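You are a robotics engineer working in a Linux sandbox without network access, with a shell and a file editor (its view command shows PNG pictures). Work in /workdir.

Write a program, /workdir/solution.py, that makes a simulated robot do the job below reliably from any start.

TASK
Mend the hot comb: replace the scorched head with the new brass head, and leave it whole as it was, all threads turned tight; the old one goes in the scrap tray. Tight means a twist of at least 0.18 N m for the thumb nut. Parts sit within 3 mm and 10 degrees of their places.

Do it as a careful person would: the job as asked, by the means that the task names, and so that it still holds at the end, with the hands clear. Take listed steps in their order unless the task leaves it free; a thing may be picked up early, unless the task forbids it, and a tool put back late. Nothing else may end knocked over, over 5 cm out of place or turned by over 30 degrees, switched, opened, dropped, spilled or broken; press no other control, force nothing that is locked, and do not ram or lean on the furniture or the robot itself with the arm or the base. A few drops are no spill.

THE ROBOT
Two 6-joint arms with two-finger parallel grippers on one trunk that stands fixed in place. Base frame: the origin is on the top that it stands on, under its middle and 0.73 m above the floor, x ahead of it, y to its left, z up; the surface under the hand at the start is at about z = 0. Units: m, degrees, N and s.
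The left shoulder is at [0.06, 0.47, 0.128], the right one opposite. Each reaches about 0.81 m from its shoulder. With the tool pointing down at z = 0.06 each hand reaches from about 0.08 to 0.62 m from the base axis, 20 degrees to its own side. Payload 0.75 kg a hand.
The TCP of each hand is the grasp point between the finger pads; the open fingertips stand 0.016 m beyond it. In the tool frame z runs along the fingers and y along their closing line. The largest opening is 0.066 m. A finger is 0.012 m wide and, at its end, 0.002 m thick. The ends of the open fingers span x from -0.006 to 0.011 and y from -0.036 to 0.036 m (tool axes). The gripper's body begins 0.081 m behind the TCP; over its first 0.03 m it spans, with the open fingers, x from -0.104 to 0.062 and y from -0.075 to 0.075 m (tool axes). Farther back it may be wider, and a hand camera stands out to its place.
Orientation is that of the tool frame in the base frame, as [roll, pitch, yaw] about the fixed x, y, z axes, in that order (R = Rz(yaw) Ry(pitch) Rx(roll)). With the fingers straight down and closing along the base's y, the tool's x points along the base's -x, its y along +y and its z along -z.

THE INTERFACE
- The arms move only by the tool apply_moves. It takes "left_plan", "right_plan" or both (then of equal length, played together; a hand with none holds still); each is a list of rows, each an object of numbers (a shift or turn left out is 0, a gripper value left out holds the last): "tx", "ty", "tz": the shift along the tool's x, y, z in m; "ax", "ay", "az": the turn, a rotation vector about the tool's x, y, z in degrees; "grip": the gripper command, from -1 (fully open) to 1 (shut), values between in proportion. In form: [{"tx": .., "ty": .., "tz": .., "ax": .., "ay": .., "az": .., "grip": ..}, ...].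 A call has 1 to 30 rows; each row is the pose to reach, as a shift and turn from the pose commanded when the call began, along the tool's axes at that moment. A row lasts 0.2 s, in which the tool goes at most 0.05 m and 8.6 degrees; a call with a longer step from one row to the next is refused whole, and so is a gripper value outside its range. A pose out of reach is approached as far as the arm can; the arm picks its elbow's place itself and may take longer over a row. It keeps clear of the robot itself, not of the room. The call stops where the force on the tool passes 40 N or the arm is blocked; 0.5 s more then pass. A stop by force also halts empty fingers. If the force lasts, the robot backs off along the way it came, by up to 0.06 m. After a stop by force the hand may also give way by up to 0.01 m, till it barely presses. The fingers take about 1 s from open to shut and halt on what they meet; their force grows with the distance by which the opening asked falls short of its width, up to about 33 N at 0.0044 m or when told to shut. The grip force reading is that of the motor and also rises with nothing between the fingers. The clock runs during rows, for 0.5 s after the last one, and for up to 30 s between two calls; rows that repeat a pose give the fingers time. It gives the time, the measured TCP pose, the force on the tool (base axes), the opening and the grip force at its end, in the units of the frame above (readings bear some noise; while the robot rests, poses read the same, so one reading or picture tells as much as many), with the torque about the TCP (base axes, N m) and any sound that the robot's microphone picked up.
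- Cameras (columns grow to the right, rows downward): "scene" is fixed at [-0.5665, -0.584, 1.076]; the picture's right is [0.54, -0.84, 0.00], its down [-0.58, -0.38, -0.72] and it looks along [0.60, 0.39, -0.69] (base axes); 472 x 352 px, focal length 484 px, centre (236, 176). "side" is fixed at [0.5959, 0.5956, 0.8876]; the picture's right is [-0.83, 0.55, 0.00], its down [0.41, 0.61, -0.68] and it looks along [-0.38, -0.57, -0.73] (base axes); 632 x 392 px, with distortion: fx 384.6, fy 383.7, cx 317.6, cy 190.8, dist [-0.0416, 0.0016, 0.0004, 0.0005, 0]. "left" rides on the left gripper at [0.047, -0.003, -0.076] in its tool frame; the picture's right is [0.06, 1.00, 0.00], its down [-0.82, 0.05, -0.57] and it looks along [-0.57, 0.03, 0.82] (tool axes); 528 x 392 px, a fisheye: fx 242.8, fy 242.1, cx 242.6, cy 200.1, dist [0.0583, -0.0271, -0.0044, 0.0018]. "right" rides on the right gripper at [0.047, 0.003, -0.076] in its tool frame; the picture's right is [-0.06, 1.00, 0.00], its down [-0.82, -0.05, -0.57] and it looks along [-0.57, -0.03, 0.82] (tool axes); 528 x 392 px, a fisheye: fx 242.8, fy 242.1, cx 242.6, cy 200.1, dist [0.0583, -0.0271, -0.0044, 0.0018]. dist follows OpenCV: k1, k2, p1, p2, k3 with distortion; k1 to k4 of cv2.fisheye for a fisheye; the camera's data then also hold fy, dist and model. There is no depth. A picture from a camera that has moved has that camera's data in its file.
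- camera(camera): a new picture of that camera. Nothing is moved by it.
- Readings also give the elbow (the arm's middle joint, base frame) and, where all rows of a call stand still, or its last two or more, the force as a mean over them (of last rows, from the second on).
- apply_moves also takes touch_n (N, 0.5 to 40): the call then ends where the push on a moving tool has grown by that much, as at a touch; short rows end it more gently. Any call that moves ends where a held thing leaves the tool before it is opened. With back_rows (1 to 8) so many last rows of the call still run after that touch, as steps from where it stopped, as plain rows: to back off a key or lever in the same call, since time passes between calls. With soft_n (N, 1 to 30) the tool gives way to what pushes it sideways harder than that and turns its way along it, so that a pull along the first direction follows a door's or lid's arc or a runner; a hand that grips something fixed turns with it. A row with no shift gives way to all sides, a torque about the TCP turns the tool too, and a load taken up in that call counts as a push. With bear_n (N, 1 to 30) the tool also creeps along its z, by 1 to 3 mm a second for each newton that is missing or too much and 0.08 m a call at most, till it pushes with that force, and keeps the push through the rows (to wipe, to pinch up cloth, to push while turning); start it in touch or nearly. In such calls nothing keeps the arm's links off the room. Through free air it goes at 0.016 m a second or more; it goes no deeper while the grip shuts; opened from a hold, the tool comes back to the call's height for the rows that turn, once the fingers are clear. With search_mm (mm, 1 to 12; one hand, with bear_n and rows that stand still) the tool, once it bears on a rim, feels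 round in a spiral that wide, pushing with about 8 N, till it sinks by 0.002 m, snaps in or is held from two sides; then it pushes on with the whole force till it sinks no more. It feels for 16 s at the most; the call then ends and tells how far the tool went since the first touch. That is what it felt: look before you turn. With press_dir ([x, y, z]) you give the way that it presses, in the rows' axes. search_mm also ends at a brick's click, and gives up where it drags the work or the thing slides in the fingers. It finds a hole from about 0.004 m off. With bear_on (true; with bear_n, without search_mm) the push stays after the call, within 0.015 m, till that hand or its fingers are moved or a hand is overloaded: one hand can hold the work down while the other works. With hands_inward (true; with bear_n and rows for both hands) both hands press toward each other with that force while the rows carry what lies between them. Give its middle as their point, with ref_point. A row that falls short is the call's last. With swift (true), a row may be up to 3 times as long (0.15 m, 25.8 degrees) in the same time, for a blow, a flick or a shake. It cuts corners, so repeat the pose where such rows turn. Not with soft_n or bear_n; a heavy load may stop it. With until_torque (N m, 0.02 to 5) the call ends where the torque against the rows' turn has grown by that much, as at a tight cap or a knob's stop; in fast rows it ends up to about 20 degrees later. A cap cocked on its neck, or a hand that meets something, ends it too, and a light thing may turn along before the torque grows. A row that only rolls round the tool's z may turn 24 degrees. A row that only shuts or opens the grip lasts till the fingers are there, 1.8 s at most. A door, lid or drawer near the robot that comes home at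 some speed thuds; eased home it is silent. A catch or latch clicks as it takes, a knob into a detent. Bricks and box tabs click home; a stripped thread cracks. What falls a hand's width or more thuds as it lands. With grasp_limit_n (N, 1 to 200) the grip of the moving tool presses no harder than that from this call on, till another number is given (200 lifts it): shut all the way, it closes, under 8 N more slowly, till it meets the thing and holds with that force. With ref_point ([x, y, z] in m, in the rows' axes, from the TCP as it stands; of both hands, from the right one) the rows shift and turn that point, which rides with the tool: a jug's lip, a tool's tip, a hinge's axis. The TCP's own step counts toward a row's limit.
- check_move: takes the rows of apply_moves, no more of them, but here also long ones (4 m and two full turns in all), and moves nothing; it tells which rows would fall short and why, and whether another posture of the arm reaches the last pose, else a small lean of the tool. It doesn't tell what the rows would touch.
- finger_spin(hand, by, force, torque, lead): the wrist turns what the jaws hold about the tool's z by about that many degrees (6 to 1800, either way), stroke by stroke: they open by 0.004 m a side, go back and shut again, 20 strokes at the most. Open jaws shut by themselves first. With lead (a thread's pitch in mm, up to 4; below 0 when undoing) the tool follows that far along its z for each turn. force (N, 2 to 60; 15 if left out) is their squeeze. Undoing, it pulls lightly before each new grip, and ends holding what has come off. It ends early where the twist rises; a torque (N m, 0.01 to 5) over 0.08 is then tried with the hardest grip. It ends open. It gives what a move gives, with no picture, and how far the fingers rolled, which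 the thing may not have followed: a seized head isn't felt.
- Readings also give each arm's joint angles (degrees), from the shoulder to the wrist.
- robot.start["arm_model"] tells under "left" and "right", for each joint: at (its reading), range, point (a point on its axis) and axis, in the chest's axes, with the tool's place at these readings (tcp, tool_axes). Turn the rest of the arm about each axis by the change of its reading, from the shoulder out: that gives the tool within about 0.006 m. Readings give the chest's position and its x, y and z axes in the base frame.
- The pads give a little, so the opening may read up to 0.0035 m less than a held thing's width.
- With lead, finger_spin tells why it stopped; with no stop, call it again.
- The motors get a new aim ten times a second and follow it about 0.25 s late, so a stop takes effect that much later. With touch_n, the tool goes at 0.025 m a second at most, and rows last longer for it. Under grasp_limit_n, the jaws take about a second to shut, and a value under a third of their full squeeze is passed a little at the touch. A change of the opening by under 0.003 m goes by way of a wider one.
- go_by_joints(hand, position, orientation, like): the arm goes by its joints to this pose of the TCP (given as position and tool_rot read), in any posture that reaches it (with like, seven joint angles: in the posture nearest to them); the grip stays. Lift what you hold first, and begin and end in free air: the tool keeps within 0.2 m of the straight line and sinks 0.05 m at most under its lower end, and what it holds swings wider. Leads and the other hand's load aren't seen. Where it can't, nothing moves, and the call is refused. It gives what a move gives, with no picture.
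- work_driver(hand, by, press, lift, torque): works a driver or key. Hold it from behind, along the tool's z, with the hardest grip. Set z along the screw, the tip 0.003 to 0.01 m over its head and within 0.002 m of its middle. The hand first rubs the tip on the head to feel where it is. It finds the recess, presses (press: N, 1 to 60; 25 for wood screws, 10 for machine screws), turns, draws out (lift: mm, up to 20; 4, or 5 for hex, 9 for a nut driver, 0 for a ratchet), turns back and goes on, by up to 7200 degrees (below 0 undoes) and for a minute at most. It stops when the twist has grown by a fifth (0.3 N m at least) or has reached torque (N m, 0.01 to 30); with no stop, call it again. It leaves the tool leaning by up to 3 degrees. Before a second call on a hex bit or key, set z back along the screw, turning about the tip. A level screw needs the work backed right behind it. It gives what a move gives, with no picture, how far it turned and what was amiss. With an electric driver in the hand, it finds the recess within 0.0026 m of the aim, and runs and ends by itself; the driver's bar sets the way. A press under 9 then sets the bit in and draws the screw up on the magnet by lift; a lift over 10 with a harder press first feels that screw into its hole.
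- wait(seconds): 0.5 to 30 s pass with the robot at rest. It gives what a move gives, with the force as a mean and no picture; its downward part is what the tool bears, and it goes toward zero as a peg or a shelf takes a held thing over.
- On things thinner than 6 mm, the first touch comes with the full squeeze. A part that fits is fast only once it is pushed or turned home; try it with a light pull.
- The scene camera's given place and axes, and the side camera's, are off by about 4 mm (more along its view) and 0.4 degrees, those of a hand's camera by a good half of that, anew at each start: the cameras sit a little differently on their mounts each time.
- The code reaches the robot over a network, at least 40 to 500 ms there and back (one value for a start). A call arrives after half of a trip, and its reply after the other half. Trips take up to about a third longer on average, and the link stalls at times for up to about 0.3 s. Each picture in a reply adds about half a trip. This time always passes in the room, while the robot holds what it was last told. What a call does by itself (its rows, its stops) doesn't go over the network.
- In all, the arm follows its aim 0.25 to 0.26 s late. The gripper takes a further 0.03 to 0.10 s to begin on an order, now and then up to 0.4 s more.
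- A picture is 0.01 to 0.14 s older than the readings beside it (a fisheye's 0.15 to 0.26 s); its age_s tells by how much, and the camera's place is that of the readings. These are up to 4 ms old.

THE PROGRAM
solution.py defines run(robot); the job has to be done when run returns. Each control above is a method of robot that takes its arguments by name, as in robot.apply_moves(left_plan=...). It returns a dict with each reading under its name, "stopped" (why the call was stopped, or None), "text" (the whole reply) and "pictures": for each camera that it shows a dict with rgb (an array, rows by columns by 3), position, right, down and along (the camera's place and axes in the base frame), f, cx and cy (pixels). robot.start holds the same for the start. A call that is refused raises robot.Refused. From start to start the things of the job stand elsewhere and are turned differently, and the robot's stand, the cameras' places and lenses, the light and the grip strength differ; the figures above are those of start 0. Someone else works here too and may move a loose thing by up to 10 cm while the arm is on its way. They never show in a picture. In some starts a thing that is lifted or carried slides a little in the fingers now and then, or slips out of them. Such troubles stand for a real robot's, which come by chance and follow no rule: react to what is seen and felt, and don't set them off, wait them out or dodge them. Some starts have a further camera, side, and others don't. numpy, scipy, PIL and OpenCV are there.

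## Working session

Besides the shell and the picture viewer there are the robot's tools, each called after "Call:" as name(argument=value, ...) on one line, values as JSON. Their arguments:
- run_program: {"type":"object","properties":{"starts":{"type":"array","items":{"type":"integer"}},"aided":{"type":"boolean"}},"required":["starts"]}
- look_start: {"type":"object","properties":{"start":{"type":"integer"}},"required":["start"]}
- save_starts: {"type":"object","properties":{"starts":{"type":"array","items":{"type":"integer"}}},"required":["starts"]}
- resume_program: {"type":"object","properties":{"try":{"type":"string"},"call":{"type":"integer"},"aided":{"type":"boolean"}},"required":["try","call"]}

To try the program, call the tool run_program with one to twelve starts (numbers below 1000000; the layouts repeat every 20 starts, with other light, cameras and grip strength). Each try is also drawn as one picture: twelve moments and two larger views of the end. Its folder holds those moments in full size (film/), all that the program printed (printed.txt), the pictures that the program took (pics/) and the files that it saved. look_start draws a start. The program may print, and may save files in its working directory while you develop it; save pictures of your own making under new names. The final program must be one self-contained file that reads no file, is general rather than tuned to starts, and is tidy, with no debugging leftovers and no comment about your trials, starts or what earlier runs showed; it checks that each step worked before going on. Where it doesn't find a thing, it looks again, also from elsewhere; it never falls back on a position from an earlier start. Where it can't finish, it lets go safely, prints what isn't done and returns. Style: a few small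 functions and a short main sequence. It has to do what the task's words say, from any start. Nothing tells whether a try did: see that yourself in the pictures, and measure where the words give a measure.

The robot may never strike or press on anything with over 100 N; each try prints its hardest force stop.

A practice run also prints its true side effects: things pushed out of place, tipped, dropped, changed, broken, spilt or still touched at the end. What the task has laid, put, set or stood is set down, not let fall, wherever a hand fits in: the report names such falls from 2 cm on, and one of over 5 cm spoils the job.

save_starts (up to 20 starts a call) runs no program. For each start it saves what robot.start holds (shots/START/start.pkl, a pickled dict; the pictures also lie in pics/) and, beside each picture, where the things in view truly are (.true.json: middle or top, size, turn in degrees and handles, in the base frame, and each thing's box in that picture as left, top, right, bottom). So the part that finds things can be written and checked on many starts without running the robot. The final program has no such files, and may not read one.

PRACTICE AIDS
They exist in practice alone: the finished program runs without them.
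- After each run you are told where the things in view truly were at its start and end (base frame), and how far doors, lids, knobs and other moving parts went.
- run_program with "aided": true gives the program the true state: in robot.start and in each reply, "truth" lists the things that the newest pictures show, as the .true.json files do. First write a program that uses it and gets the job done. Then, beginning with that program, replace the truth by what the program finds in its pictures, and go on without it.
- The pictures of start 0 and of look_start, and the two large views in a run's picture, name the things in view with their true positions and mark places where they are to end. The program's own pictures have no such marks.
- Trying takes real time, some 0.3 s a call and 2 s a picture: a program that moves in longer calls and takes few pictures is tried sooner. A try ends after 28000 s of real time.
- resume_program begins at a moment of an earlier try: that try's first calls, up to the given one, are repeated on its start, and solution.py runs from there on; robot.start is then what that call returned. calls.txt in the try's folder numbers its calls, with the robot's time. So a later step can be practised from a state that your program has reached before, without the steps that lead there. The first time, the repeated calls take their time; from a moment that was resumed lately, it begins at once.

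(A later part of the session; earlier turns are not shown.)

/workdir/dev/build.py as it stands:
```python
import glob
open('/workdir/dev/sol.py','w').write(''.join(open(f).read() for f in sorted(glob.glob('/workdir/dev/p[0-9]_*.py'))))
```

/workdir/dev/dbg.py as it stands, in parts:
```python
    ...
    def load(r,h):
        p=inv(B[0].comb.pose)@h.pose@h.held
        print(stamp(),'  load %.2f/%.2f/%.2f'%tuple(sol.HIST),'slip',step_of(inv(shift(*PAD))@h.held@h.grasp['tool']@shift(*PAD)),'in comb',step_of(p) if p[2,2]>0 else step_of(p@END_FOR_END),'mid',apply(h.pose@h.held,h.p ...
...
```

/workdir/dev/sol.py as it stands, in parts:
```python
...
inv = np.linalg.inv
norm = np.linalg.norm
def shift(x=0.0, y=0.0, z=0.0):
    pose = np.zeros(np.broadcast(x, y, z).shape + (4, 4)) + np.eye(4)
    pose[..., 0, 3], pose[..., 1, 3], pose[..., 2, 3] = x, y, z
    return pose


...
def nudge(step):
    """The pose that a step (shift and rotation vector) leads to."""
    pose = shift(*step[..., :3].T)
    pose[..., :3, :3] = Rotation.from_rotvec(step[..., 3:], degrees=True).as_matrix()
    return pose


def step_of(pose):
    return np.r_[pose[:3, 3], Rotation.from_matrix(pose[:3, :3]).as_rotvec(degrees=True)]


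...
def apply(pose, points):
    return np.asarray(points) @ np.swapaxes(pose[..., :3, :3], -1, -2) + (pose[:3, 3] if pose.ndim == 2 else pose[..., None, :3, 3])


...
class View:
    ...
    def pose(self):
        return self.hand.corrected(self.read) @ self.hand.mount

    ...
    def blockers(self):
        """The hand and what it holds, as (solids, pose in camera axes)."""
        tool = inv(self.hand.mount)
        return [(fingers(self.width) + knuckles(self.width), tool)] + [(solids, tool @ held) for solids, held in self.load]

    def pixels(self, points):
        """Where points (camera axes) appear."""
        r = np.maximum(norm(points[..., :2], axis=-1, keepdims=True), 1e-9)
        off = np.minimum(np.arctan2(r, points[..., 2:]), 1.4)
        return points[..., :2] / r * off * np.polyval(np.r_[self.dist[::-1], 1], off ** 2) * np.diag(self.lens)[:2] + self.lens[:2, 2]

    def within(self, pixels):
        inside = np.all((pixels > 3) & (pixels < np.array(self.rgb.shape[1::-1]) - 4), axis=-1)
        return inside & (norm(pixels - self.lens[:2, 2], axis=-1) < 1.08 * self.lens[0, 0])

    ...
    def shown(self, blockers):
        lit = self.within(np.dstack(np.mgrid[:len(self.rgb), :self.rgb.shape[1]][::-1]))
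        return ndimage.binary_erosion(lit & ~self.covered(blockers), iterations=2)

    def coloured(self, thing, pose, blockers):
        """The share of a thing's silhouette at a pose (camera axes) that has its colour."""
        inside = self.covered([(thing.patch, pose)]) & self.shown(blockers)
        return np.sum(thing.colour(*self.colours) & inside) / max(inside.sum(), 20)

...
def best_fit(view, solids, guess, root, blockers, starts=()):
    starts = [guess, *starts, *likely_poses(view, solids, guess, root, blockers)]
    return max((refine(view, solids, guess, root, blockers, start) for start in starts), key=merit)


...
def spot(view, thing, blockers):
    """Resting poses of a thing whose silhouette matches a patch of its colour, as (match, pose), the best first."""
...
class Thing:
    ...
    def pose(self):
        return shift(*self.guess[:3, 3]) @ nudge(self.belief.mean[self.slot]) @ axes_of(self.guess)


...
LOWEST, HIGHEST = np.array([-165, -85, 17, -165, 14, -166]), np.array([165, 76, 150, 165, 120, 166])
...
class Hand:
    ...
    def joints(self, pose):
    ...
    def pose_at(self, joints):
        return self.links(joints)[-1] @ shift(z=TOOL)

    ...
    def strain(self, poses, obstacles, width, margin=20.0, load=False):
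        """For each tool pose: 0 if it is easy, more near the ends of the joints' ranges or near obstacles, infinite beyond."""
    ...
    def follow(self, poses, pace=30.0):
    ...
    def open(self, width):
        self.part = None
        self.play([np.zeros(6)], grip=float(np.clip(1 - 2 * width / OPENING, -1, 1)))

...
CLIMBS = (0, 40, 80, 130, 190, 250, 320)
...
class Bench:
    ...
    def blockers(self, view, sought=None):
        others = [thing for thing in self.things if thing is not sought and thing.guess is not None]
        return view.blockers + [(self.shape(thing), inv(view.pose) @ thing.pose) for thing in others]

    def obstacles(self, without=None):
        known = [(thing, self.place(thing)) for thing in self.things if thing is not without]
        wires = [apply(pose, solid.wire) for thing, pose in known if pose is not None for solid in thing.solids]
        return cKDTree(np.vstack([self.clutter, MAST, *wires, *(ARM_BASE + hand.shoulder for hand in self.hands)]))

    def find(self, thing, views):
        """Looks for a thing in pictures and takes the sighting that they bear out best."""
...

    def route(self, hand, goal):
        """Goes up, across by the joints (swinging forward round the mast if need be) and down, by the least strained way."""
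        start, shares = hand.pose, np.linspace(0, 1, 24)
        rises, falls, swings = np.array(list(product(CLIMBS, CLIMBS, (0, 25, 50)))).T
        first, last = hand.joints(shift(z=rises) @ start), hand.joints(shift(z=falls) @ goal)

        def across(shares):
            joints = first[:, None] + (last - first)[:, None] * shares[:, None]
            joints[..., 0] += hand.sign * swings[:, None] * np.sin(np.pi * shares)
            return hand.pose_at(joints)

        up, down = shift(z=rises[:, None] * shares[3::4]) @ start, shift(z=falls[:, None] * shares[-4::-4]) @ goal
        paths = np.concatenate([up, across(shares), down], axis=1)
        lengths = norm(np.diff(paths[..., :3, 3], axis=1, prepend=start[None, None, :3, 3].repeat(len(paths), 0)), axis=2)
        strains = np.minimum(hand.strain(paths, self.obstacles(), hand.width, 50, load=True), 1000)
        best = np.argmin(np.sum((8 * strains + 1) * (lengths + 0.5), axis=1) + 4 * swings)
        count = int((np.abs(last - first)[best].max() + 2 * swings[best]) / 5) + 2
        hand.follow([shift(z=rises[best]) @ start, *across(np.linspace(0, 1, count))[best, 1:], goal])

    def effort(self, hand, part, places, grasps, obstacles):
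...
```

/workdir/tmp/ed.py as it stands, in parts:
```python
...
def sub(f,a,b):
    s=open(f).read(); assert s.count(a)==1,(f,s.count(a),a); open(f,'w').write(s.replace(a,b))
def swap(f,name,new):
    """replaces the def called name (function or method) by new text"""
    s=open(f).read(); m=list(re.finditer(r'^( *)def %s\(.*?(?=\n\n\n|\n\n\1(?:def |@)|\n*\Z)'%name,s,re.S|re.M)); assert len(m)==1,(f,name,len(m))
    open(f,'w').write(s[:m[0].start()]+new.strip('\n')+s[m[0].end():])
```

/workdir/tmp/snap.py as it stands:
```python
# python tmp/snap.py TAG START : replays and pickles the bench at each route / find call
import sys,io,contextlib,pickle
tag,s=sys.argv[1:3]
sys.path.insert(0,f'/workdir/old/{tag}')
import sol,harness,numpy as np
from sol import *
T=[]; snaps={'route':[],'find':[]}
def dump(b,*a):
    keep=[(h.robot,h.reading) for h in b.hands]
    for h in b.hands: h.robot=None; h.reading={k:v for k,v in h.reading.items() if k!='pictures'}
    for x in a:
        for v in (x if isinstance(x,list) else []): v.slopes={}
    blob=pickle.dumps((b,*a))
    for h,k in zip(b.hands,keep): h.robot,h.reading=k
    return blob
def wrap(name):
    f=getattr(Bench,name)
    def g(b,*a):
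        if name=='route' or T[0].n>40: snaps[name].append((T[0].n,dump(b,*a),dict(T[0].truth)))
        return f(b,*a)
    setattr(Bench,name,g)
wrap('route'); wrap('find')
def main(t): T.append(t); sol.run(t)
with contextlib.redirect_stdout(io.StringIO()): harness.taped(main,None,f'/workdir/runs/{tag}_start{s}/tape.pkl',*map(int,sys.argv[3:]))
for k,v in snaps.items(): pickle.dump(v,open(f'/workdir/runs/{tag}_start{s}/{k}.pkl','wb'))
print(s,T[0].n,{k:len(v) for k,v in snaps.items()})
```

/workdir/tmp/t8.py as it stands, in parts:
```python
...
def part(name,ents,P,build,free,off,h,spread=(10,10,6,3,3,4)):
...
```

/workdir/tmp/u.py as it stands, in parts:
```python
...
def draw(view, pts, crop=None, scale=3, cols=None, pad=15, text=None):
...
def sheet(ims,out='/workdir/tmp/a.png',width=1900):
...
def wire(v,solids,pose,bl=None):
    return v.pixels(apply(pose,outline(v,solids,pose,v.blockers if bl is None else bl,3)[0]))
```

```bash
cd /workdir; cat dev/p4_hand.py; cat tmp/ed.py tmp/tp.py tmp/u.py dev/freeze.sh
```

```text
# ---------------------------------------------------------------- the arms

UPPER_ARM, FOREARM, TOOL = 305.9, 300.0, 200.0
JOINT_AXES = 'zyyzyz'
LOWEST, HIGHEST = np.array([-165, -85, 17, -165, 14, -166]), np.array([165, 76, 150, 165, 120, 166])
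OPENING = 66.0
SLIDES = [([1.5, 0.3, 1.5, 1, 3, 3], 0.0), ([5, 0.3, 5, 1, 10, 5], 0.04), ([18, 0.3, 18, 1, 25, 8], 0.1)]


class Mishap(Exception):
    """A step did not work."""


def gripper_balls(width):
    """The gripper as balls (x, y, z, radius), the two fingertips first."""
    finger = [(3, 1, 11, 4), (1, 4, -3, 8), (-2, 8, -22, 13), *((x, 14, z, 16) for x in (-13, 9) for z in (-46, -68))]
    body = [*((0, y, -93, 26) for y in (-54, -27, 0, 27, 54)), (43, 0, -90, 26), (-55, 0, -115, 28), (-84, 0, -117, 29),
            *((-5, 0, z, 38) for z in (-135, -175, -210))]
    return np.array([(x, side * (y + width / 2), z, r) for x, y, z, r in finger for side in (1, -1)] + body)


class Hand:
    """An arm with its gripper and camera. Poses called read are those of the motors; the others are true ones."""

    def __init__(self, robot, side, belief):
        self.robot, self.side, self.belief, self.reading = robot, side, belief, robot.start
        self.sign = 1 if side == 'left' else -1
        self.shoulder = 1000 * (np.array(robot.start['chest position']) + robot.start['arm_model'][side]['point'][1])
        self.given_mount = self.mount = inv(self.read) @ camera_pose(robot.start['pictures'][side])
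        self.slot = belief.add([2] * 12 + [1] * 2 + [3] * 3 + [0.8] * 3 + [0.3] * 3)
        self.home, self.looked_from = self.read, self.joints(self.read)
        self.part = self.grasp = self.grasped = self.held = None

    @property
    def read(self):
        axes = Rotation.from_euler('xyz', self.reading[self.side + '_tool_rot'], degrees=True).as_matrix()
        return frame(1000 * np.array(self.reading[self.side + '_position']), axes)

    @property
    def pose(self):
        return self.corrected(self.read)

    @property
    def width(self):
        return 1000 * self.reading[self.side + '_grip_width']

    @property
    def spin(self):
        return self.joints(self.read)[-1]

    @property
    def twist(self):
        """The torque against a clockwise roll of the tool, in N m."""
        return -self.read[:3, 2] @ self.reading[self.side + '_moment']

    def joints(self, pose):
        span = pose[..., :3, 3] - TOOL * pose[..., :3, 2] - self.shoulder
        length = norm(span, axis=-1)
        heading, slope = bearing(span[..., 1], span[..., 0]), angle(span[..., 2] / length)
        upper = slope - angle((UPPER_ARM ** 2 + length ** 2 - FOREARM ** 2) / (2 * UPPER_ARM * length))
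        fore = slope + angle((FOREARM ** 2 + length ** 2 - UPPER_ARM ** 2) / (2 * FOREARM * length))
        wrist = turn('y', -fore) @ turn('z', -heading) @ pose
        return np.stack([heading, upper, fore - upper, bearing(wrist[..., 1, 2], wrist[..., 0, 2]),
                         angle(wrist[..., 2, 2]), bearing(wrist[..., 2, 1], -wrist[..., 2, 0])], axis=-1)

    def links(self, joints):
        poses = [shift(*self.shoulder)]
        for axis, length, degrees in zip(JOINT_AXES, (0, 0, UPPER_ARM, FOREARM, 0, 0), np.moveaxis(joints, -1, 0)):
            poses.append(poses[-1] @ shift(z=length) @ turn(axis, degrees))
        return poses[1:]

    def pose_at(self, joints):
        return self.links(joints)[-1] @ shift(z=TOOL)

    def error_terms(self, read):
        """How the tool strays from its reading with each joint's offset and scale, with sag, and with shifts of base and tool."""
        joints = self.joints(read)
        links = self.links(joints)
        turns = np.array([adjoint(inv(read) @ link)[:, 3 + 'xyz'.index(axis)] for axis, link in zip(JOINT_AXES, links)]).T
        levers = [norm(read[:2, 3] - link[:2, 3]) / 400 for link in links[1:3]]
        usual = np.array([-55 * self.sign, 10, 70, 0, 80, 0])
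        return np.c_[turns, turns * (joints - usual) / 100, turns[:, 1:3] * levers, adjoint(inv(axes_of(read)))[:, :3], np.eye(6)]

    def corrected(self, read):
        return read @ nudge(self.error_terms(read) @ self.belief.mean[self.slot])

    def read_for(self, pose):
        read = pose
        for _ in range(3):
            read = pose @ inv(self.corrected(read)) @ read
        return read

    def strain(self, poses, obstacles, width, margin=20.0, load=False):
        """For each tool pose: 0 if it is easy, more near the ends of the joints' ranges or near obstacles, infinite beyond."""
        joints = self.joints(poses)
        slack = np.minimum(joints - LOWEST, HIGHEST - joints)
        fine = (slack.min(axis=-1) > 0) & (apply(poses, FINGERTIP)[..., 2].min(axis=-1) > 0.3)
        balls = gripper_balls(width)
        if load and self.part:
            points = apply(self.held, np.vstack([solid.wire for solid in self.part.solids]))
            balls = np.vstack([balls, np.c_[points, np.zeros(len(points))][::len(points) // 24]])
        elbow, wrist = (link[:, None, :3, 3] for link in self.links(joints[fine])[2:4])
        centres = np.concatenate([apply(poses[fine], balls[:, :3]), wrist + (elbow - wrist) * [[0.15], [0.35], [0.55]]], axis=1)
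        gaps = obstacles.query(centres, distance_upper_bound=45 + margin)[0]
        gaps[:, 2:] = np.minimum(gaps, centres[..., 2] + 3)[:, 2:]
        gaps -= np.r_[balls[:, 3], 35, 35, 35]
        cost = np.full(fine.shape, np.inf)
        cost[fine] = (np.square(np.maximum(1 - slack[fine] / 15, 0)).sum(axis=1) + np.square(np.maximum(1 - gaps / margin, 0)).sum(axis=1)
                      + np.where(gaps.min(axis=1) < 1, 100, 0))
        return cost

    def look(self):
        view = View(self, self.robot.camera(camera=self.side)['pictures'][self.side])
        joints, offsets = self.joints(view.read), np.arange(6) + self.slot.start
        self.belief.cov[offsets, offsets] += 0.03 ** 2 + 0.17 ** 2 * np.abs(joints - self.looked_from) / 30
        self.looked_from = joints
        return view

    def calibrate(self, views):
        """Finds where the camera sits from where it shows the fingers."""
        tool = inv(self.given_mount)
        root = adjoint(axes_of(self.given_mount)) @ np.diag([2, 2, 3, 0.05, 0.05, 0.05])
        fits = [best_fit(view, fingers(view.width), tool, root, [(knuckles(view.width), tool)])[1] for view in views]
        self.mount = inv(tool @ nudge(np.median([step_of(inv(tool) @ fit) for fit in fits], axis=0)))

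    def play(self, steps, grip=None, **options):
        """Makes one call of steps from the present command. Returns why it stopped early, if it did."""
        rows = [dict(zip(('tx', 'ty', 'tz', 'ax', 'ay', 'az'), map(float, np.divide(step, [1000] * 3 + [1] * 3)))) for step in steps]
        rows = rows if grip is None else [dict(row, grip=grip) for row in rows]
        try:
            self.reading = self.robot.apply_moves(**{self.side + '_plan': rows}, **options)
        except self.robot.Refused as refusal:
            raise Mishap(f'a move was refused: {refusal}') from refusal
        if self.part:
            self.check_load()
        return self.reading['stopped']

    def check_load(self):
        part = self.part
        part.last_held = apply(self.pose @ self.held, part.middle)
        if self.width < 2:
            self.part = None
            raise Mishap(f'the {part.name} slipped out of the fingers')

    def follow(self, poses, pace=30.0):
        reads = [self.read_for(pose) for pose in poses]
        while reads:
            rows = [self.read]
            while reads and len(rows) < 16:
                step = step_of(inv(rows[-1]) @ reads[0])
                count = np.ceil(max(norm(step[:3]) / pace, norm(step[3:]) / 7, 1))
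                rows.append(rows[-1] @ nudge(step / count))
                reads = reads[1:] if count == 1 else reads
            stopped = self.play([step_of(inv(self.read) @ row) for row in rows[1:] + rows[-1:]])
            if stopped or not near(self.read, rows[-1], 50, 20):
                raise Mishap(stopped or f'the {self.side} arm fell short of its way')

    def approach(self, pose):
        """Goes straight to a pose in shrinking steps, each of which makes up for what the one before fell short.
        Where something holds the tool up, it stops and takes the push off."""
        away, owed = self.pose[:3, 3] - pose[:3, 3], np.zeros(3)
        stops = [shift(*unit(away) * rest) @ pose for rest in (12, 6, 2.5) if rest < 0.7 * norm(away)] + [pose]
        for _ in range(len(stops) + 4):
            target = stops.pop(0) if stops else shift(*0.8 * (pose - self.pose)[:3, 3]) @ self.pose
            self.follow([target], pace=12)
            owed += (target - self.pose)[:3, 3]
            if norm(owed) > 18:
                self.follow([shift(*-0.7 * owed) @ self.pose], pace=12)
                break
            if not stops and norm((pose - self.pose)[:3, 3]) < 3:
                break

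    def lower(self):
        """Sinks till the load bears on something."""
        for _ in range(8):
            height = self.pose[2, 3]
            self.press(4, rows=8)
            if self.pose[2, 3] > height - 9:
                return

    def press(self, force, rows=6, **options):
        """Goes straight down till the tool bears with that force."""
        self.play([np.zeros(6)] * rows, bear_n=force, press_dir=[float(v) for v in -self.pose[2, :3]], **options)

    def open(self, width):
        self.part = None
        self.play([np.zeros(6)], grip=float(np.clip(1 - 2 * width / OPENING, -1, 1)))

    def shut(self):
        self.play([np.zeros(6)], grip=1.0)

    def roll(self, degrees, pace=24.0, **options):
        count = int(abs(degrees) / pace) + 1
        return self.play([(0, 0, 0, 0, 0, degrees * k / count) for k in range(1, count + 1)], **options)

    def lowest(self):
        """The height of the load's lowest point."""
        return apply(self.pose @ self.held, self.part.points)[:, 2].min()

    def look_past_load(self):
        """A picture, from which it is first measured how the held part sits between the pads."""
        view, tool = self.look(), inv(self.mount)
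        about_pad = adjoint(inv(self.grasped) @ shift(*PAD))
        fits = [best_fit(view, self.part.solids, tool @ self.grasped, about_pad @ np.diag(spread), view.blockers[:1], [tool @ self.held])
                for spread, _ in SLIDES]
        slide = np.argmax([merit(fit) - doubt for fit, (_, doubt) in zip(fits, SLIDES)])
        seen = fits[slide][0] > SEEN
        if seen:
            self.held = self.mount @ fits[slide][1]
            self.grasped = self.held if slide else self.grasped
        if not (seen and near(self.grasp['tool'] @ shift(*PAD), inv(self.held) @ shift(*PAD), 14, 20)):
            raise Mishap(f'the {self.part.name} has shifted in the fingers')
        view.load = [(self.part.solids, self.held)]
        return view
import re
G='/workdir/dev/p1_geo.py'; F='/workdir/dev/p2_fit.py'; T='/workdir/dev/p3_things.py'; H='/workdir/dev/p4_hand.py'; B='/workdir/dev/p5_bench.py'; J='/workdir/dev/p6_job.py'
def sub(f,a,b):
    s=open(f).read(); assert s.count(a)==1,(f,s.count(a),a); open(f,'w').write(s.replace(a,b))
def swap(f,name,new):
    """replaces the def called name (function or method) by new text"""
    s=open(f).read(); m=list(re.finditer(r'^( *)def %s\(.*?(?=\n\n\n|\n\n\1(?:def |@)|\n*\Z)'%name,s,re.S|re.M)); assert len(m)==1,(f,name,len(m))
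    open(f,'w').write(s[:m[0].start()]+new.strip('\n')+s[m[0].end():])
import pickle,numpy as np,sys
np.set_printoptions(precision=1,suppress=True,linewidth=220)
def show(run,a,b):
    T=pickle.load(open(f'runs/{run}/tape.pkl','rb'))
    for i in range(a,b+1):
        n,kw,r=T[i]
        if n!='apply_moves': print(i,n); continue
        side='left' if 'left_plan' in kw else 'right'
        rows=kw[side+'_plan']; l=rows[-1]
        last=np.array([l.get(k,0) for k in ('tx','ty','tz','ax','ay','az')])*[1000,1000,1000,1,1,1]
        if isinstance(r,str): print(i,r); continue
        print(i,side[0],len(rows),last,l.get('grip',''),{k:v for k,v in kw.items() if not k.endswith('plan') and k!='press_dir'} or '','->',1000*np.array(r[side+'_position']),r[side+'_tool_rot'],'J',np.delete(r[side+'_joint angles'],2),'F',r[side+'_force'],'w',r[side+'_grip_width'],(r['stopped'] or '')[:150])
if __name__=='__main__': show(sys.argv[1],int(sys.argv[2]),int(sys.argv[3]))
import sys, json, pickle, glob
sys.path[:0]=['/workdir/dev','/workdir/tmp']
from sol import *
from PIL import Image
from truth import truth
np.set_printoptions(precision=2,suppress=True,linewidth=200)
def tape(s,run=None):
    f=sorted(glob.glob(f'/workdir/runs/{run or "01[23]"}_start{s}/tape.pkl'))[-1]; return pickle.load(open(f,'rb'))
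def draw(view, pts, crop=None, scale=3, cols=None, pad=15, text=None):
    rgb=view.rgb if hasattr(view,'rgb') else view
    if crop is None:
        a=np.vstack(pts); h,w=rgb.shape[:2]
        if len(a)==0: a=np.array([[0,0],[w,h]])
        crop=(int(max(0,a[:,0].min()-pad)),int(max(0,a[:,1].min()-pad)),int(min(w,a[:,0].max()+pad)),int(min(h,a[:,1].max()+pad)))
    x0,y0,x1,y1=crop
    if scale>20: scale=scale/max(x1-x0,y1-y0)
    im=cv2.resize(rgb[y0:y1,x0:x1],None,fx=scale,fy=scale,interpolation=cv2.INTER_CUBIC)
    cols=cols or [(0,255,0),(255,0,0),(255,255,0),(0,255,255),(255,0,255)]
    for k,P in enumerate(pts):
        for x,y in P:
            cv2.circle(im,(int(round((x-x0+.5)*scale-.5)),int(round((y-y0+.5)*scale-.5))),1 if scale>2.5 else 0,cols[k%len(cols)],-1)
    if text: cv2.putText(im,text,(2,12),cv2.FONT_HERSHEY_PLAIN,1,(255,255,0),1)
    return im
def sheet(ims,out='/workdir/tmp/a.png',width=1900):
    rows=[[]];x=0
    for i in ims:
        if i.ndim==2: i=np.dstack([i]*3)
        if x+i.shape[1]>width and rows[-1]: rows.append([]);x=0
        rows[-1].append(i);x+=i.shape[1]+4
    H=sum(max(i.shape[0] for i in r)+4 for r in rows); W=max(sum(i.shape[1]+4 for i in r) for r in rows)
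    S=np.zeros((H,W,3),np.uint8);y=0
    for r in rows:
        x=0
        for i in r: S[y:y+i.shape[0],x:x+i.shape[1]]=i;x+=i.shape[1]+4
        y+=max(i.shape[0] for i in r)+4
    Image.fromarray(S).save(out)
from types import SimpleNamespace as NS
SOL={'brass head':HEAD,'scorched head':HEAD,'heat guard':GUARD,'thumb nut':NUT,'scrap tray':TRAY}
def recs(pat='*'):
    return [e for f in sorted(glob.glob(f'/workdir/runs/{pat}/rec.pkl')) for e in pickle.load(open(f,'rb'))]
def view_of(e):
    cam=e['cam'] if 'cam' in e else e['pose']@e['mount']
    h=NS(given_mount=e['given'],mount=e['mount'],width=e['width'],part=None,corrected=lambda r:cam@inv(e['mount']))
    return View(h,e['pic'])
def wire(v,solids,pose,bl=None):
    return v.pixels(apply(pose,outline(v,solids,pose,v.blockers if bl is None else bl,3)[0]))
#!/bin/bash
# usage: freeze.sh TAG ['extra args for quiet']  -> frozen copy in old/TAG, solution.py = stub
cd /workdir; python dev/build.py; mkdir -p old/$1; cp dev/sol.py dev/harness.py old/$1/; sed "s#/workdir/dev#/workdir/old/$1#" dev/dbg.py > old/$1/dbg.py
printf "import sys; sys.path.insert(0,'/workdir/old/$1')\nimport dbg\ndef run(robot): dbg.quiet(robot$2)\n" > solution.py
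```

```bash
cd /workdir; sleep 120; cat tmp/o1.txt tmp/o2.txt; ps aux | grep snap.py | grep -v timeout | grep -v grep | cut -c1-200; ls -la runs/024_start*/{route,find}.pkl; cat dev/harness.py; cat dev/dbg.py
```

```text
145 330 {'route': 45, 'find': 2}
-rw-r--r-- 1 agent agent 16402243 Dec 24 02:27 runs/024_start145/find.pkl
-rw-r--r-- 1 agent agent 62297457 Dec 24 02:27 runs/024_start145/route.pkl
import pickle, sys, traceback, os
class Done(BaseException): pass
class Refused(Exception): pass
class Tape:
    """wraps the robot: records; optionally replays `upto` calls of an older tape first"""
    def __init__(s, robot=None, old=None, upto=None):
        s.robot=robot; s.Refused=robot.Refused if robot else Refused
        s.old=pickle.load(open(old,'rb')) if old else []
        if upto is not None:
            keep=[];n=0
            for e in s.old:
                if e[0]!='start' and not isinstance(e[2],str):
                    n+=1
                    if n>upto: break
                keep.append(e)
            s.old=keep
        s.start=s.old[0][2] if old else robot.start
        s.tape=[('start',None,s.start)]; s.truth={}; s.note(s.start)
    def note(s,r):
        for t in r.get('truth') or []: s.truth[t['name']]=dict(t,at=len(s.tape)-1)
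    @property
    def n(s): return len(s.tape)-1
    def __getattr__(s,name):
        if name[0]=='_': raise AttributeError(name)
        def call(**kw):
            i=len(s.tape)
            if i<len(s.old):
                e=s.old[i]
                if e[0]!=name: print('REPLAY MISMATCH at',i,e[0],name); raise Done()
                r=e[2]
            elif s.robot is None or i>800: raise Done()
            else:
                try: r=getattr(s.robot,name)(**kw)
                except s.Refused as e: r=str(e)
            s.tape.append((name,kw,r))
            if isinstance(r,str): raise s.Refused(r)
            s.note(r); return r
        return call
    def save(s): pickle.dump(s.tape,open('tape.pkl','wb'))
def taped(fn,robot,old=None,upto=None):
    t=Tape(robot,old,upto)
    try: fn(t)
    except Done: print('tape ended at',t.n)
    finally:
        if robot: t.save()
    return t
import sys; sys.path.insert(0,'/workdir/dev')
import sol
from sol import *
from harness import taped, Tape
np.set_printoptions(precision=1,suppress=True,linewidth=200)
NAMES={'comb':'thumb nut'}
def hook(robot):
    def stamp(): return '[%d]'%robot.n
    def wrap(obj,name,after):
        f=getattr(obj,name); f=getattr(f,'orig',f)
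        def g(*a,**k):
            r=f(*a,**k); after(r,*a,**k); return r
        g.orig=f; setattr(obj,name,g)
    def tr(name):
        t=robot.truth.get(name)
        return None if t is None else '%s y%s t%s%s'%((1000*np.array(t['centre'])).round().astype(int),t['yaw'],t.get('tilt'),'' if t['at']==len(robot.tape)-1 else ' (old)')
    def conf(r,b,view,thing):
        th=b.comb if thing in b.stack else thing
        p=th.pose; print(stamp(),'  see',th.name,'%.2f'%b.belief.last[0],'|x| %.1f'%b.belief.last[1],'at',p[:3,3],'yaw %.1f'%bearing(p[1,0],p[0,0]),'dhand',step_of(inv(b.belief.last[2])@inv(view.pose)@p))
    wrap(Bench,'confirm',conf)
    f=getattr(Belief.learn,'orig',Belief.learn)
    def learn(s,view,thing,*a,**k):
        before=inv(view.pose)@thing.pose; r=f(s,view,thing,*a,**k); s.last=(sol.LAST[0],norm(sol.LAST[2]),before); return r
    learn.orig=f; Belief.learn=learn
    sol.HIST=[]
    def bf(r,*a,**k): sol.HIST=sol.HIST[-2:]+[r[0]]; sol.LAST=r
    wrap(sol,'best_fit',bf)
    def plan(r,b,part,goals):
        h,g,goal=r; T=b.place(part)@g['tool']; G=goal@g['tool']
        print(stamp(),'PLAN',part.name,h.side,'w',g['width'],'pick',T[:3,3],'lean %.0f'%bearing(-T[2,0],-T[2,2]),'hd %.0f'%bearing(T[0,1]*-1,T[1,1]),'goal',goal[:3,3],'lean %.0f'%bearing(-G[2,0],-G[2,2]),'hd %.0f'%bearing(G[0,1]*-1,G[1,1]),'direct' if any(np.array_equal(goal,w) for w in goals) else 'DETOUR')
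    wrap(Bench,'plan',plan)
    wrap(Bench,'cheapest',lambda r,*a:print('     opt %.1f'%r[0],end=''))
    def find(r,b,thing,views): print(stamp(),'find',thing.name,len(views),r,thing.pose[:3,3] if r else '',apply(thing.pose,thing.middle) if r else '','truth',tr(NAMES.get(thing.name,thing.name)))
    wrap(Bench,'find',find)
    def load(r,h):
        p=inv(B[0].comb.pose)@h.pose@h.held
        print(stamp(),'  load %.2f/%.2f/%.2f'%tuple(sol.HIST),'slip',step_of(inv(shift(*PAD))@h.held@h.grasp['tool']@shift(*PAD)),'in comb',step_of(p) if p[2,2]>0 else step_of(p@END_FOR_END),'mid',apply(h.pose@h.held,h.part.middle),'truth',tr(h.part.name))
    wrap(Hand,'look_past_load',load)
    def mor(r,b,v,part): print(stamp(),'  on rod',part.name,b.stack.get(part),'col %.2f'%sol.COL,'truth',tr(part.name))
    wrap(Bench,'measure_on_rod',mor)
    def col(r,*a): sol.COL=r
    wrap(View,'coloured',col); sol.COL=0
    def rd(tag):
        def f(r,h,*a,**k):
            R=h.reading; print(stamp(),' ',tag,a if tag!='approach' else step_of(inv(a[0])@h.pose),k or '','t',R['time'],'p',h.pose[:3,3],'w %.1f'%h.width,'F',R[h.side+'_force'],'M',R[h.side+'_moment'],(R['stopped'] or '')[:110],[l for l in R['text'].split('\n') if not l.startswith(('left','right','chest','time','stopped'))] or '')
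        return f
    for n in ('press','shut','approach','roll'): wrap(Hand,n,rd(n))
    B=[]
    wrap(Bench,'__init__',lambda r,b,*a:B.append(b))
    def mis(r,e,*a): print(stamp(),'MISHAP',a,np.round(sol.HIST,2).tolist() if 'shifted' in a[0] else '')
    Mishap.__init__=lambda e,*a:mis(0,e,*a)

import io, contextlib
def quiet(robot, old=None, upto=None, fn=None):
    """runs with the log going to log.txt, and prints only a digest"""
    buf=io.StringIO()
    def main(t): hook(t); (fn or sol.run)(t)
    try:
        with contextlib.redirect_stdout(buf): taped(main,robot,old,upto)
    finally:
        open('log.txt','w').write(buf.getvalue())
        print('\n'.join(l[:160] for l in buf.getvalue().split('\n') if any(k in l for k in ('MISHAP','Not done','mended','MISMATCH')))[-1200:])

def exp_nut(robot):
    b=Bench(robot); survey(b); nut=b.nut
    def pics(tag):
        p=apply(nut.pose,nut.middle) if nut.guess is not None else 1000*np.array(robot.truth['thumb nut']['centre'])
        for d,l in ((170,0),(70,25)):
            for v in b.circle(p*(1,1,0),d,l): print('[%d] PIC'%robot.n,tag,d,robot.truth['thumb nut'])
    def to(k):
        goals=b.free_spots()@nut.stances[k]
        cost,hand,grasp,goal=b.cheapest(nut,goals,0,b.obstacles(nut)); print('TO',k,cost)
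        b.plan=lambda *a:(hand,grasp,goal)
        take(b,nut,goals); del b.plan
        return hand,goal
    unscrew(b)
    for k in (1,2,1,0):
        set_down(b,*to(k)); pics('stance%d'%k)
    hand,goal=to(0)
    b.travel(hand,shift(z=200)@goal@inv(hand.held)); hand.open(66); hand.look(); pics('dropped')
```

```bash
cd /workdir; cat > tmp/r1.py <<'EOF'
import sys,pickle
sys.path.insert(0,'/workdir/dev')
import sol
from sol import *
np.set_printoptions(precision=1,suppress=True,linewidth=200)
for s in sys.argv[1:]:
    for n,blob,truth in pickle.load(open(f'/workdir/runs/024_start{s}/route.pkl','rb')):
        b,hand,goal=pickle.loads(blob)
        out=[]
        hand.follow=lambda poses,pace=30:out.append(poses)
        b.route(hand,goal)
        P=np.array([hand.pose,*out[0]])
        # dense
        D=np.array([a@nudge(step_of(inv(a)@c)*t) for a,c in zip(P[:-1],P[1:]) for t in np.arange(0,1,1/max(1,int(norm((a-c)[:3,3])/15)))])
        st=hand.strain(D,b.obstacles(),hand.width,50,load=True)
        print(s,n,hand.side,hand.part.name if hand.part else '-','from',hand.pose[:3,3],'to',goal[:3,3],'top %.0f'%P[:,2,3].max(),'n',len(D),'hit',int(np.sum((st>=100)&np.isfinite(st))),'inf',int(np.isinf(st).sum()), ''.join('X' if np.isinf(v) else '#' if v>=100 else str(min(int(v),9)) for v in st))
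EOF
python tmp/r1.py 145 | cut -c1-230
```

```text
145 0 right - from [ 278.7 -218.4  389.5] to [ 150. -230.  350.] top 390 n 9 hit 0 inf 4 XXXX00000
145 2 right - from [ 150.9 -228.5  349.3] to [ 250. -370.  350.] top 350 n 26 hit 0 inf 0 00000000000000000000000000
145 5 right - from [ 251.8 -370.2  349.9] to [ 320. -230.  350.] top 358 n 8 hit 0 inf 0 00000000
145 7 right - from [ 318.6 -231.7  350.2] to [ 400. -270.  350.] top 351 n 15 hit 0 inf 0 000000000000000
145 9 right - from [ 400.2 -269.4  349.7] to [ 278.7 -218.4  389.5] top 390 n 42 hit 0 inf 37 00000XXXXXXXXXXXXXXXXXXXXXXXXXXXXXXXXXXXXX
145 12 left - from [300.6 469.8 324.5] to [150. 230. 350.] top 350 n 16 hit 0 inf 0 0000000000000000
145 15 left - from [148.9 230.1 349.5] to [250. 370. 350.] top 350 n 26 hit 0 inf 0 00000000000000000000000000
145 18 left - from [251.5 371.  350.5] to [320. 230. 350.] top 359 n 8 hit 0 inf 0 00000000
145 20 left - from [317.8 233.1 348.7] to [400. 270. 350.] top 351 n 15 hit 0 inf 0 000000000000000
145 22 left - from [398.4 281.4 353.9] to [292.4 480.1 325.2] top 357 n 32 hit 0 inf 3 XXX00000000000000000000000000000
145 25 right - from [ 277.1 -220.1  392.5] to [ 235.8 -109.2  307.9] top 393 n 13 hit 0 inf 3 XXX0000000000
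145 77 right - from [ 236.8 -104.   283.1] to [ 238.9 -121.3  306.7] top 307 n 7 hit 0 inf 0 0000000
145 90 right thumb nut from [242.7 -87.4 271. ] to [ 340.  -346.6   51.7] top 351 n 24 hit 0 inf 0 400000000000000000000000
145 102 right - from [ 336.6 -378.7   73.2] to [ 238.5 -120.   287.3] top 287 n 22 hit 0 inf 0 0000000000000000000000
145 116 right heat guard from [243.7 -86.2 268.7] to [  67.4 -162.6   47.7] top 399 n 31 hit 0 inf 0 4000000000000000000000000000000
145 128 right - from [  43.9 -191.1   68.8] to [ 277.6 -219.3  393.4] top 393 n 33 hit 0 inf 3 000000000000000000000000000000XXX
145 131 left - from [289.2 482.  324.4] to [254.2 -33.8 221.4] top 324 n 38 hit 0 inf 0 00000000000000000000000000000000000000
145 145 left scorched head from [244.3 -76.7 290.1] to [299.3 172.9 125.8] top 330 n 21 hit 0 inf 0 000000000000000000000
145 148 left scorched head from [297.3 169.3 137.4] to [299.8 175.7  66.7] top 137 n 6 hit 0 inf 0 000000
145 159 left - from [296.9 224.6  82. ] to [291.9 478.6 327.7] top 328 n 23 hit 0 inf 0 00000000000000000000000
145 161 right - from [ 278.5 -216.4  392.4] to [ 287.8 -190.1   78.3] top 398 n 42 hit 0 inf 4 XXXX00000000000000000000000000000000000000
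145 177 right brass head from [ 300.8 -158.9   47.4] to [ 449.4 -291.3   62.3] top 127 n 30 hit 0 inf 0 100000000000000000000000000000
145 181 right - from [ 310.6 -222.7  164.5] to [207.8 -83.4 303.5] top 304 n 16 hit 0 inf 0 0000000000000000
145 184 right - from [208.1 -81.9 302.3] to [ 251.9 -120.4  303.5] top 304 n 26 hit 0 inf 0 00000000000000000000000000
145 187 right - from [ 251.7 -121.4  302.7] to [ 337.4 -214.   170. ] top 303 n 20 hit 0 inf 0 00000000000000000000
145 190 right - from [ 337.6 -213.1  170.1] to [ 337.4 -214.   170. ] top 170 n 23 hit 0 inf 0 00000000000000000000000
145 193 right - from [ 336.4 -215.1  166.3] to [ 391.  -190.4  103.9] top 166 n 25 hit 0 inf 0 0000000000000000000000000
145 196 right - from [ 391.7 -189.4  104.6] to [ 432.6 -225.3  103.9] top 105 n 31 hit 0 inf 0 0000000000000000000000000000000
145 200 right - from [ 433.8 -224.5  102.7] to [ 401.5 -214.3   78.5] top 103 n 50 hit 0 inf 0 00000000000000000000000000000000000000000000000000
145 217 right brass head from [ 421.  -191.1   46.2] to [ 444.5 -341.2   62.9] top 126 n 22 hit 0 inf 0 1000000000000000000000
145 230 right - from [ 405.5 -295.1   58. ] to [ 435.7 -367.2   93.8] top 174 n 45 hit 0 inf 0 000000000000000000000000000000000000000000000
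145 245 right brass head from [ 460.6 -341.    61.8] to [244.5 -85.9 283.3] top 323 n 24 hit 0 inf 0 000000000000000000000000
145 279 right - from [ 230.9 -118.3  212.6] to [  51.1 -179.    85.7] top 293 n 28 hit 0 inf 0 1000000000000000000000000000
145 288 right - from [  47.4 -189.2  109.2] to [ 277.2 -219.7  393.3] top 393 n 29 hit 0 inf 3 00000000000000000000000000XXX
145 290 left - from [293.3 476.1 327.7] to [  95.4 -134.9   80.3] top 368 n 50 hit 4 inf 0 0000000000000000000000000000000000001####310000000
145 293 left - from [ 193.8 -114.9  167.5] to [292.  478.6 327.7] top 368 n 43 hit 3 inf 0 ###5320000112333222222211100000000000000000
145 294 left - from [ 193.6 -113.   167.7] to [292.  478.6 327.7] top 368 n 43 hit 3 inf 0 ###5310000112333222222111100000000000000000
145 295 left - from [ 193.5 -110.4  167.7] to [ 103.7 -126.4   72.7] top 208 n 15 hit 1 inf 0 #52100000000000
145 297 left - from [ 105.  -131.2   80.5] to [292.  478.6 327.7] top 328 n 51 hit 1 inf 0 000000000000112#10000000000000000000000000000000000
145 300 right - from [ 279.2 -219.7  393.6] to [  69.  -161.7  170. ] top 394 n 28 hit 0 inf 4 XXXX000000000000000000000000
145 303 right - from [  68.6 -167.1  175. ] to [  69.  -161.7  170. ] top 175 n 23 hit 0 inf 0 00000000000000000000000
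145 306 right - from [  68.8 -162.2  168.1] to [ -67.2 -162.9   85.3] top 168 n 31 hit 0 inf 0 0000000000000000000000000000000
145 310 right - from [ -66.3 -162.5   85.1] to [ -33.3 -191.3   85.3] top 85 n 25 hit 0 inf 0 0000000000000000000000000
145 313 right - from [ -33.7 -191.7   86.8] to [ -49.  -170.2   85.6] top 87 n 20 hit 0 inf 0 00000000000000000000
145 327 right heat guard from [ -26.6 -161.5   51.8] to [244.8 -84.3 272.8] top 313 n 32 hit 0 inf 0 10000000000000000000000000000000
```

```bash
cd /workdir/tmp; cat > e1.py <<'EOF'
from ed import *
swap(B,'route','''
    def route(self, hand, goal):
        """Goes up, across by the joints (in an arc round the mast or over the comb if need be) and down, by the least strained way."""
        start, shares = hand.pose, np.linspace(0, 1, 24)
        rises, falls, swings, lifts = np.array(list(product(CLIMBS, CLIMBS, (0, 25, 50), (0, 20, 40)))).T
        first, last = hand.joints(shift(z=rises) @ start), hand.joints(shift(z=falls) @ goal)
        arcs = np.outer(swings, [hand.sign, 0, 0, 0, 0, 0]) - np.outer(lifts, [0, 1, 0, 0, 0, 0])

        def across(shares):
            return hand.pose_at(first[:, None] + (last - first)[:, None] * shares + arcs[:, None] * np.sin(np.pi * shares))

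        up, down = shift(z=rises[:, None] * shares[3::4]) @ start, shift(z=falls[:, None] * shares[-4::-4]) @ goal
        paths = np.concatenate([up, across(shares[:, None]), down], axis=1)
        lengths = norm(np.diff(paths[..., :3, 3], axis=1, prepend=start[None, None, :3, 3].repeat(len(paths), 0)), axis=2)
        strains = np.minimum(hand.strain(paths, self.obstacles(), hand.width, 50, load=True), 1000)
        best = np.argmin(np.sum((8 * strains + 1) * (lengths + 0.5), axis=1) + 4 * swings + 12 * lifts)
        count = int(np.max(np.abs(last - first) + 2 * np.abs(arcs), axis=1)[best] / 5) + 2
        hand.follow([shift(z=rises[best]) @ start, *across(np.linspace(0, 1, count)[:, None])[best, 1:], goal])
''')
sub(H,'76, 150, 165, 120, 166','76, 150, 165, 126, 166')
EOF
python e1.py; cd ..; python dev/build.py; cat tmp/o1.txt tmp/o2.txt; python - <<'EOF'
import pickle
s=pickle.load(open('/workdir/shots/0/start.pkl','rb')); print(s['arm_model']['left']['range'])
EOF
time python tmp/r1.py 145 | cut -c1-230 | grep -E "#|X"
```

```text
157 540 {'route': 116, 'find': 20}
145 330 {'route': 45, 'find': 2}
[[-175.0, 175.0], [-104.0, 70.0], [0.0, 0.0], [2.0, 178.0], [-175.0, 175.0], [-105.0, 126.0], [-175.0, 175.0]]
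145 293 left - from [ 193.8 -114.9  167.5] to [292.  478.6 327.7] top 523 n 49 hit 5 inf 0 #####21000000000000000000000000000000000000000000
145 294 left - from [ 193.6 -113.   167.7] to [292.  478.6 327.7] top 522 n 49 hit 5 inf 0 #####21000000000000000000000000000000000000000000
145 295 left - from [ 193.5 -110.4  167.7] to [ 103.7 -126.4   72.7] top 357 n 31 hit 2 inf 0 ##53100000000000000000000000000
real	1m12.937s
user	0m42.492s
sys	0m0.570s
```

```bash
cd /workdir/tmp; cat > e2.py <<'EOF'
from ed import *
sub(H,'76, 150, 165, 126, 166','76, 150, 165, 120, 166')
sub(H,"        self.home, self.looked_from = self.read, self.joints(self.read)\n","        self.looked_from = self.joints(self.read)\n        self.home = self.pose_at(np.clip(self.looked_from, LOWEST + 8, HIGHEST - 8))\n")
EOF
python e2.py; cd ..; python dev/build.py; cat tmp/o1.txt tmp/o2.txt; cat > tmp/f5.py <<'EOF'
import sys,pickle
sys.path[:0]=['/workdir/dev','/workdir/tmp']
import sol
from sol import *
from u import draw,sheet
s=sys.argv[1]
for n,blob,truth in pickle.load(open(f'/workdir/runs/024_start{s}/find.pkl','rb')):
    b,thing,views=pickle.loads(blob)
    t=truth[thing.name]; c=1000*np.array(t['centre'])
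    r=b.find(thing,views)
    print(n,thing.name,len(views),r,apply(thing.pose,thing.middle) if r else '', 'up %.1f'%thing.pose[2,2] if r else '','truth',c,t.get('tilt'),t['at'])
EOF
python tmp/f5.py 157
```

```text
157 540 {'route': 116, 'find': 20}
145 330 {'route': 45, 'find': 2}
152 300 {'route': 34, 'find': 1}
276 thumb nut 2 True [474.79  10.41  13.  ] up 0.0 truth [  44. -112.   10.] 0 276
276 thumb nut 0 False   truth [  44. -112.   10.] 0 276
299 thumb nut 8 True [232.35 333.06   9.99] up -1.0 truth [  44. -112.   10.] 0 299
311 thumb nut 2 False   truth [  44. -112.   10.] 0 311
337 thumb nut 8 True [  48.98 -114.31   12.98] up -0.0 truth [  44. -112.   10.] 0 337
348 thumb nut 2 False   truth [  44. -112.   10.] 0 348
372 thumb nut 8 True [429.75  65.24  13.  ] up 0.0 truth [  44. -112.   10.] 0 372
372 thumb nut 0 False   truth [  44. -112.   10.] 0 372
386 thumb nut 2 True [199.25 -93.31  13.01] up -0.0 truth [  44. -112.   10.] 0 386
392 thumb nut 2 True [461.63 147.5   10.  ] up -1.0 truth [  44. -112.   10.] 0 392
405 thumb nut 2 True [447.18   8.41  13.  ] up -0.0 truth [  44. -112.   10.] 0 405
405 thumb nut 0 False   truth [  44. -112.   10.] 0 405
428 thumb nut 8 True [237.2  327.24   9.98] up -1.0 truth [  44. -112.   10.] 0 428
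440 thumb nut 2 False   truth [  44. -112.   10.] 0 440
465 thumb nut 8 True [  49.82 -116.04   12.99] up -0.0 truth [  44. -112.   10.] 0 465
476 thumb nut 2 False   truth [  44. -112.   10.] 0 476
500 thumb nut 8 True [548.76  81.71  13.01] up 0.0 truth [  44. -112.   10.] 0 500
500 thumb nut 0 False   truth [  44. -112.   10.] 0 500
514 thumb nut 2 True [  43.52 -113.88   13.  ] up 0.0 truth [  44. -112.   10.] 0 514
531 thumb nut 2 True [  47.32 -114.57   10.02] up 1.0 truth [  44. -112.   10.] 0 531
```

```bash
cd /workdir; cat > tmp/f6.py <<'EOF'
import sys,pickle
sys.path[:0]=['/workdir/dev','/workdir/tmp']
import sol
from sol import *
from u import draw,sheet,wire
s=sys.argv[1]; ims=[]
for n,blob,truth in pickle.load(open(f'/workdir/runs/024_start{s}/find.pkl','rb')):
    if str(n) not in sys.argv[2:]: continue
    b,thing,views=pickle.loads(blob)
    t=truth[thing.name]; c=1000*np.array(t['centre'])
    thing.guess=None
    for v in views:
        T=inv(v.pose)@shift(c[0],c[1],0)
        px=v.pixels(T[:3,3][None])[0]
        if not v.within(px): continue
        bl=b.blockers(v,thing)
        sp=spot(v,thing,bl)
        print(n,'eye',v.pose[:3,3],[(round(float(m),2),apply(p,thing.middle)[:2].round().tolist(),int(round(p[2,2]))) for m,p in sp[:3]], 'near:',[(k,round(float(m),2),int(round(p[2,2]))) for k,(m,p) in enumerate(sp) if norm(apply(p,thing.middle)-c)<25][:2])
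        root=np.diag([4,4,1,1,1,5.])
        f=best_fit(v,thing.solids,T,root,bl); print('    true fit %.2f'%f[0],'col %.2f'%v.coloured(thing,f[1],bl))
        crop=(int(max(0,px[0]-60)),int(max(0,px[1]-60)),int(min(528,px[0]+60)),int(min(392,px[1]+60)))
        ims.append(draw(v,[wire(v,thing.solids,f[1],bl)[::2]],crop,2,text=str(n)))
        signed=np.where(thing.colour(*v.colours),255,np.where(v.glare,128,0))*v.shown(bl)
        ims.append(draw(np.dstack([signed]*3).astype(np.uint8),[np.zeros((0,2))],crop,2))
sheet(ims)
EOF
python tmp/f6.py 157 276 299 348 386 476 514
```

```text
276 eye [ -34.18 -188.57  244.57] [(0.51, [11.0, -42.0], 0), (0.51, [11.0, -42.0], 0), (0.5, [10.0, -42.0], 0)] near: []
    true fit 0.64 col 0.66
276 eye [  19.62 -236.01  244.4 ] [(0.81, [46.0, -111.0], 0), (0.8, [46.0, -111.0], 0), (0.8, [46.0, -111.0], 0)] near: [(0, 0.81, 0), (1, 0.8, 0)]
    true fit 0.65 col 0.77
299 eye [ 106.01 -236.9   424.17] [(0.71, [48.0, -114.0], 0), (0.7, [48.0, -114.0], 0), (0.69, [46.0, -114.0], 0)] near: [(0, 0.71, 0), (1, 0.7, 0)]
    true fit 0.76 col 0.68
299 eye [ 247.05 -417.76  424.1 ] [(0.48, [322.0, -102.0], 0), (0.46, [322.0, -102.0], 0), (0.46, [322.0, -102.0], 0)] near: []
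    true fit 0.00 col 0.00
299 eye [ 347.63 -267.77  425.37] [(0.64, [47.0, -113.0], 0), (0.64, [47.0, -113.0], 0), (0.61, [47.0, -113.0], 0)] near: [(0, 0.64, 0), (1, 0.64, 0)]
    true fit 0.69 col 0.47
299 eye [ 448.18 -268.74  424.37] [(0.54, [244.0, 304.0], 0), (0.53, [244.0, 302.0], 0), (0.53, [47.0, -113.0], 0)] near: [(2, 0.53, 0), (3, 0.53, 0)]
    true fit 0.52 col 0.48
299 eye [105.66 234.71 426.32] [(0.86, [523.0, 211.0], 0), (0.85, [523.0, 211.0], 0), (0.85, [583.0, 129.0], 0)] near: [(150, 0.72, 0), (166, 0.71, 0)]
    true fit 0.60 col 0.56
299 eye [244.25 416.25 426.05] [(0.77, [232.0, 326.0], -1), (0.77, [232.0, 326.0], -1), (0.77, [232.0, 326.0], -1)] near: [(144, 0.43, 0), (145, 0.43, 0)]
    true fit 0.59 col 0.37
299 eye [344.98 271.95 425.05] [(0.79, [606.0, 163.0], 0), (0.79, [507.0, 127.0], 0), (0.79, [606.0, 161.0], 0)] near: [(190, 0.68, 0), (204, 0.68, 0)]
    true fit 0.49 col 0.51
299 eye [444.97 268.91 425.65] [(0.71, [237.0, 328.0], 0), (0.69, [237.0, 328.0], 0), (0.69, [239.0, 328.0], 0)] near: []
    true fit 0.00 col 0.00
348 eye [ -23.08 -173.6   133.96] [(0.8, [45.0, -109.0], 0), (0.8, [45.0, -109.0], 0), (0.8, [45.0, -109.0], 0)] near: [(0, 0.8, 0), (1, 0.8, 0)]
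    true fit 0.57 col 0.76
348 eye [ 120.35 -175.01  131.88] [(0.79, [43.0, -109.0], 0), (0.79, [43.0, -109.0], 0), (0.78, [43.0, -107.0], 0)] near: [(0, 0.79, 0), (1, 0.79, 0)]
    true fit 0.50 col 0.71
386 eye [ -36.73 -189.86  248.49] [(0.6, [45.0, -112.0], 0), (0.6, [45.0, -114.0], 0), (0.6, [45.0, -110.0], 0)] near: [(0, 0.6, 0), (1, 0.6, 0)]
    true fit 0.66 col 0.63
386 eye [  18.76 -236.51  243.8 ] [(0.79, [46.0, -111.0], 0), (0.78, [46.0, -111.0], 0), (0.78, [45.0, -111.0], 0)] near: [(0, 0.79, 0), (1, 0.78, 0)]
    true fit 0.62 col 0.74
476 eye [ -22.82 -173.85  138.38] [(0.82, [49.0, -111.0], 0), (0.81, [49.0, -111.0], 0), (0.8, [47.0, -111.0], 0)] near: [(0, 0.82, 0), (1, 0.81, 0)]
    true fit 0.59 col 0.76
476 eye [ 122.25 -176.95  133.62] [(0.79, [44.0, -107.0], 0), (0.79, [44.0, -109.0], 0), (0.78, [44.0, -109.0], 0)] near: [(0, 0.79, 0), (1, 0.79, 0)]
    true fit 0.49 col 0.74
514 eye [ -36.4  -189.97  248.8 ] [(0.62, [45.0, -112.0], 0), (0.62, [45.0, -112.0], 0), (0.61, [45.0, -112.0], 0)] near: [(0, 0.62, 0), (1, 0.62, 0)]
    true fit 0.64 col 0.65
514 eye [  19.98 -236.17  244.02] [(0.8, [47.0, -111.0], 0), (0.8, [47.0, -111.0], 0), (0.8, [47.0, -109.0], 0)] near: [(0, 0.8, 0), (1, 0.8, 0)]
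    true fit 0.63 col 0.76
```

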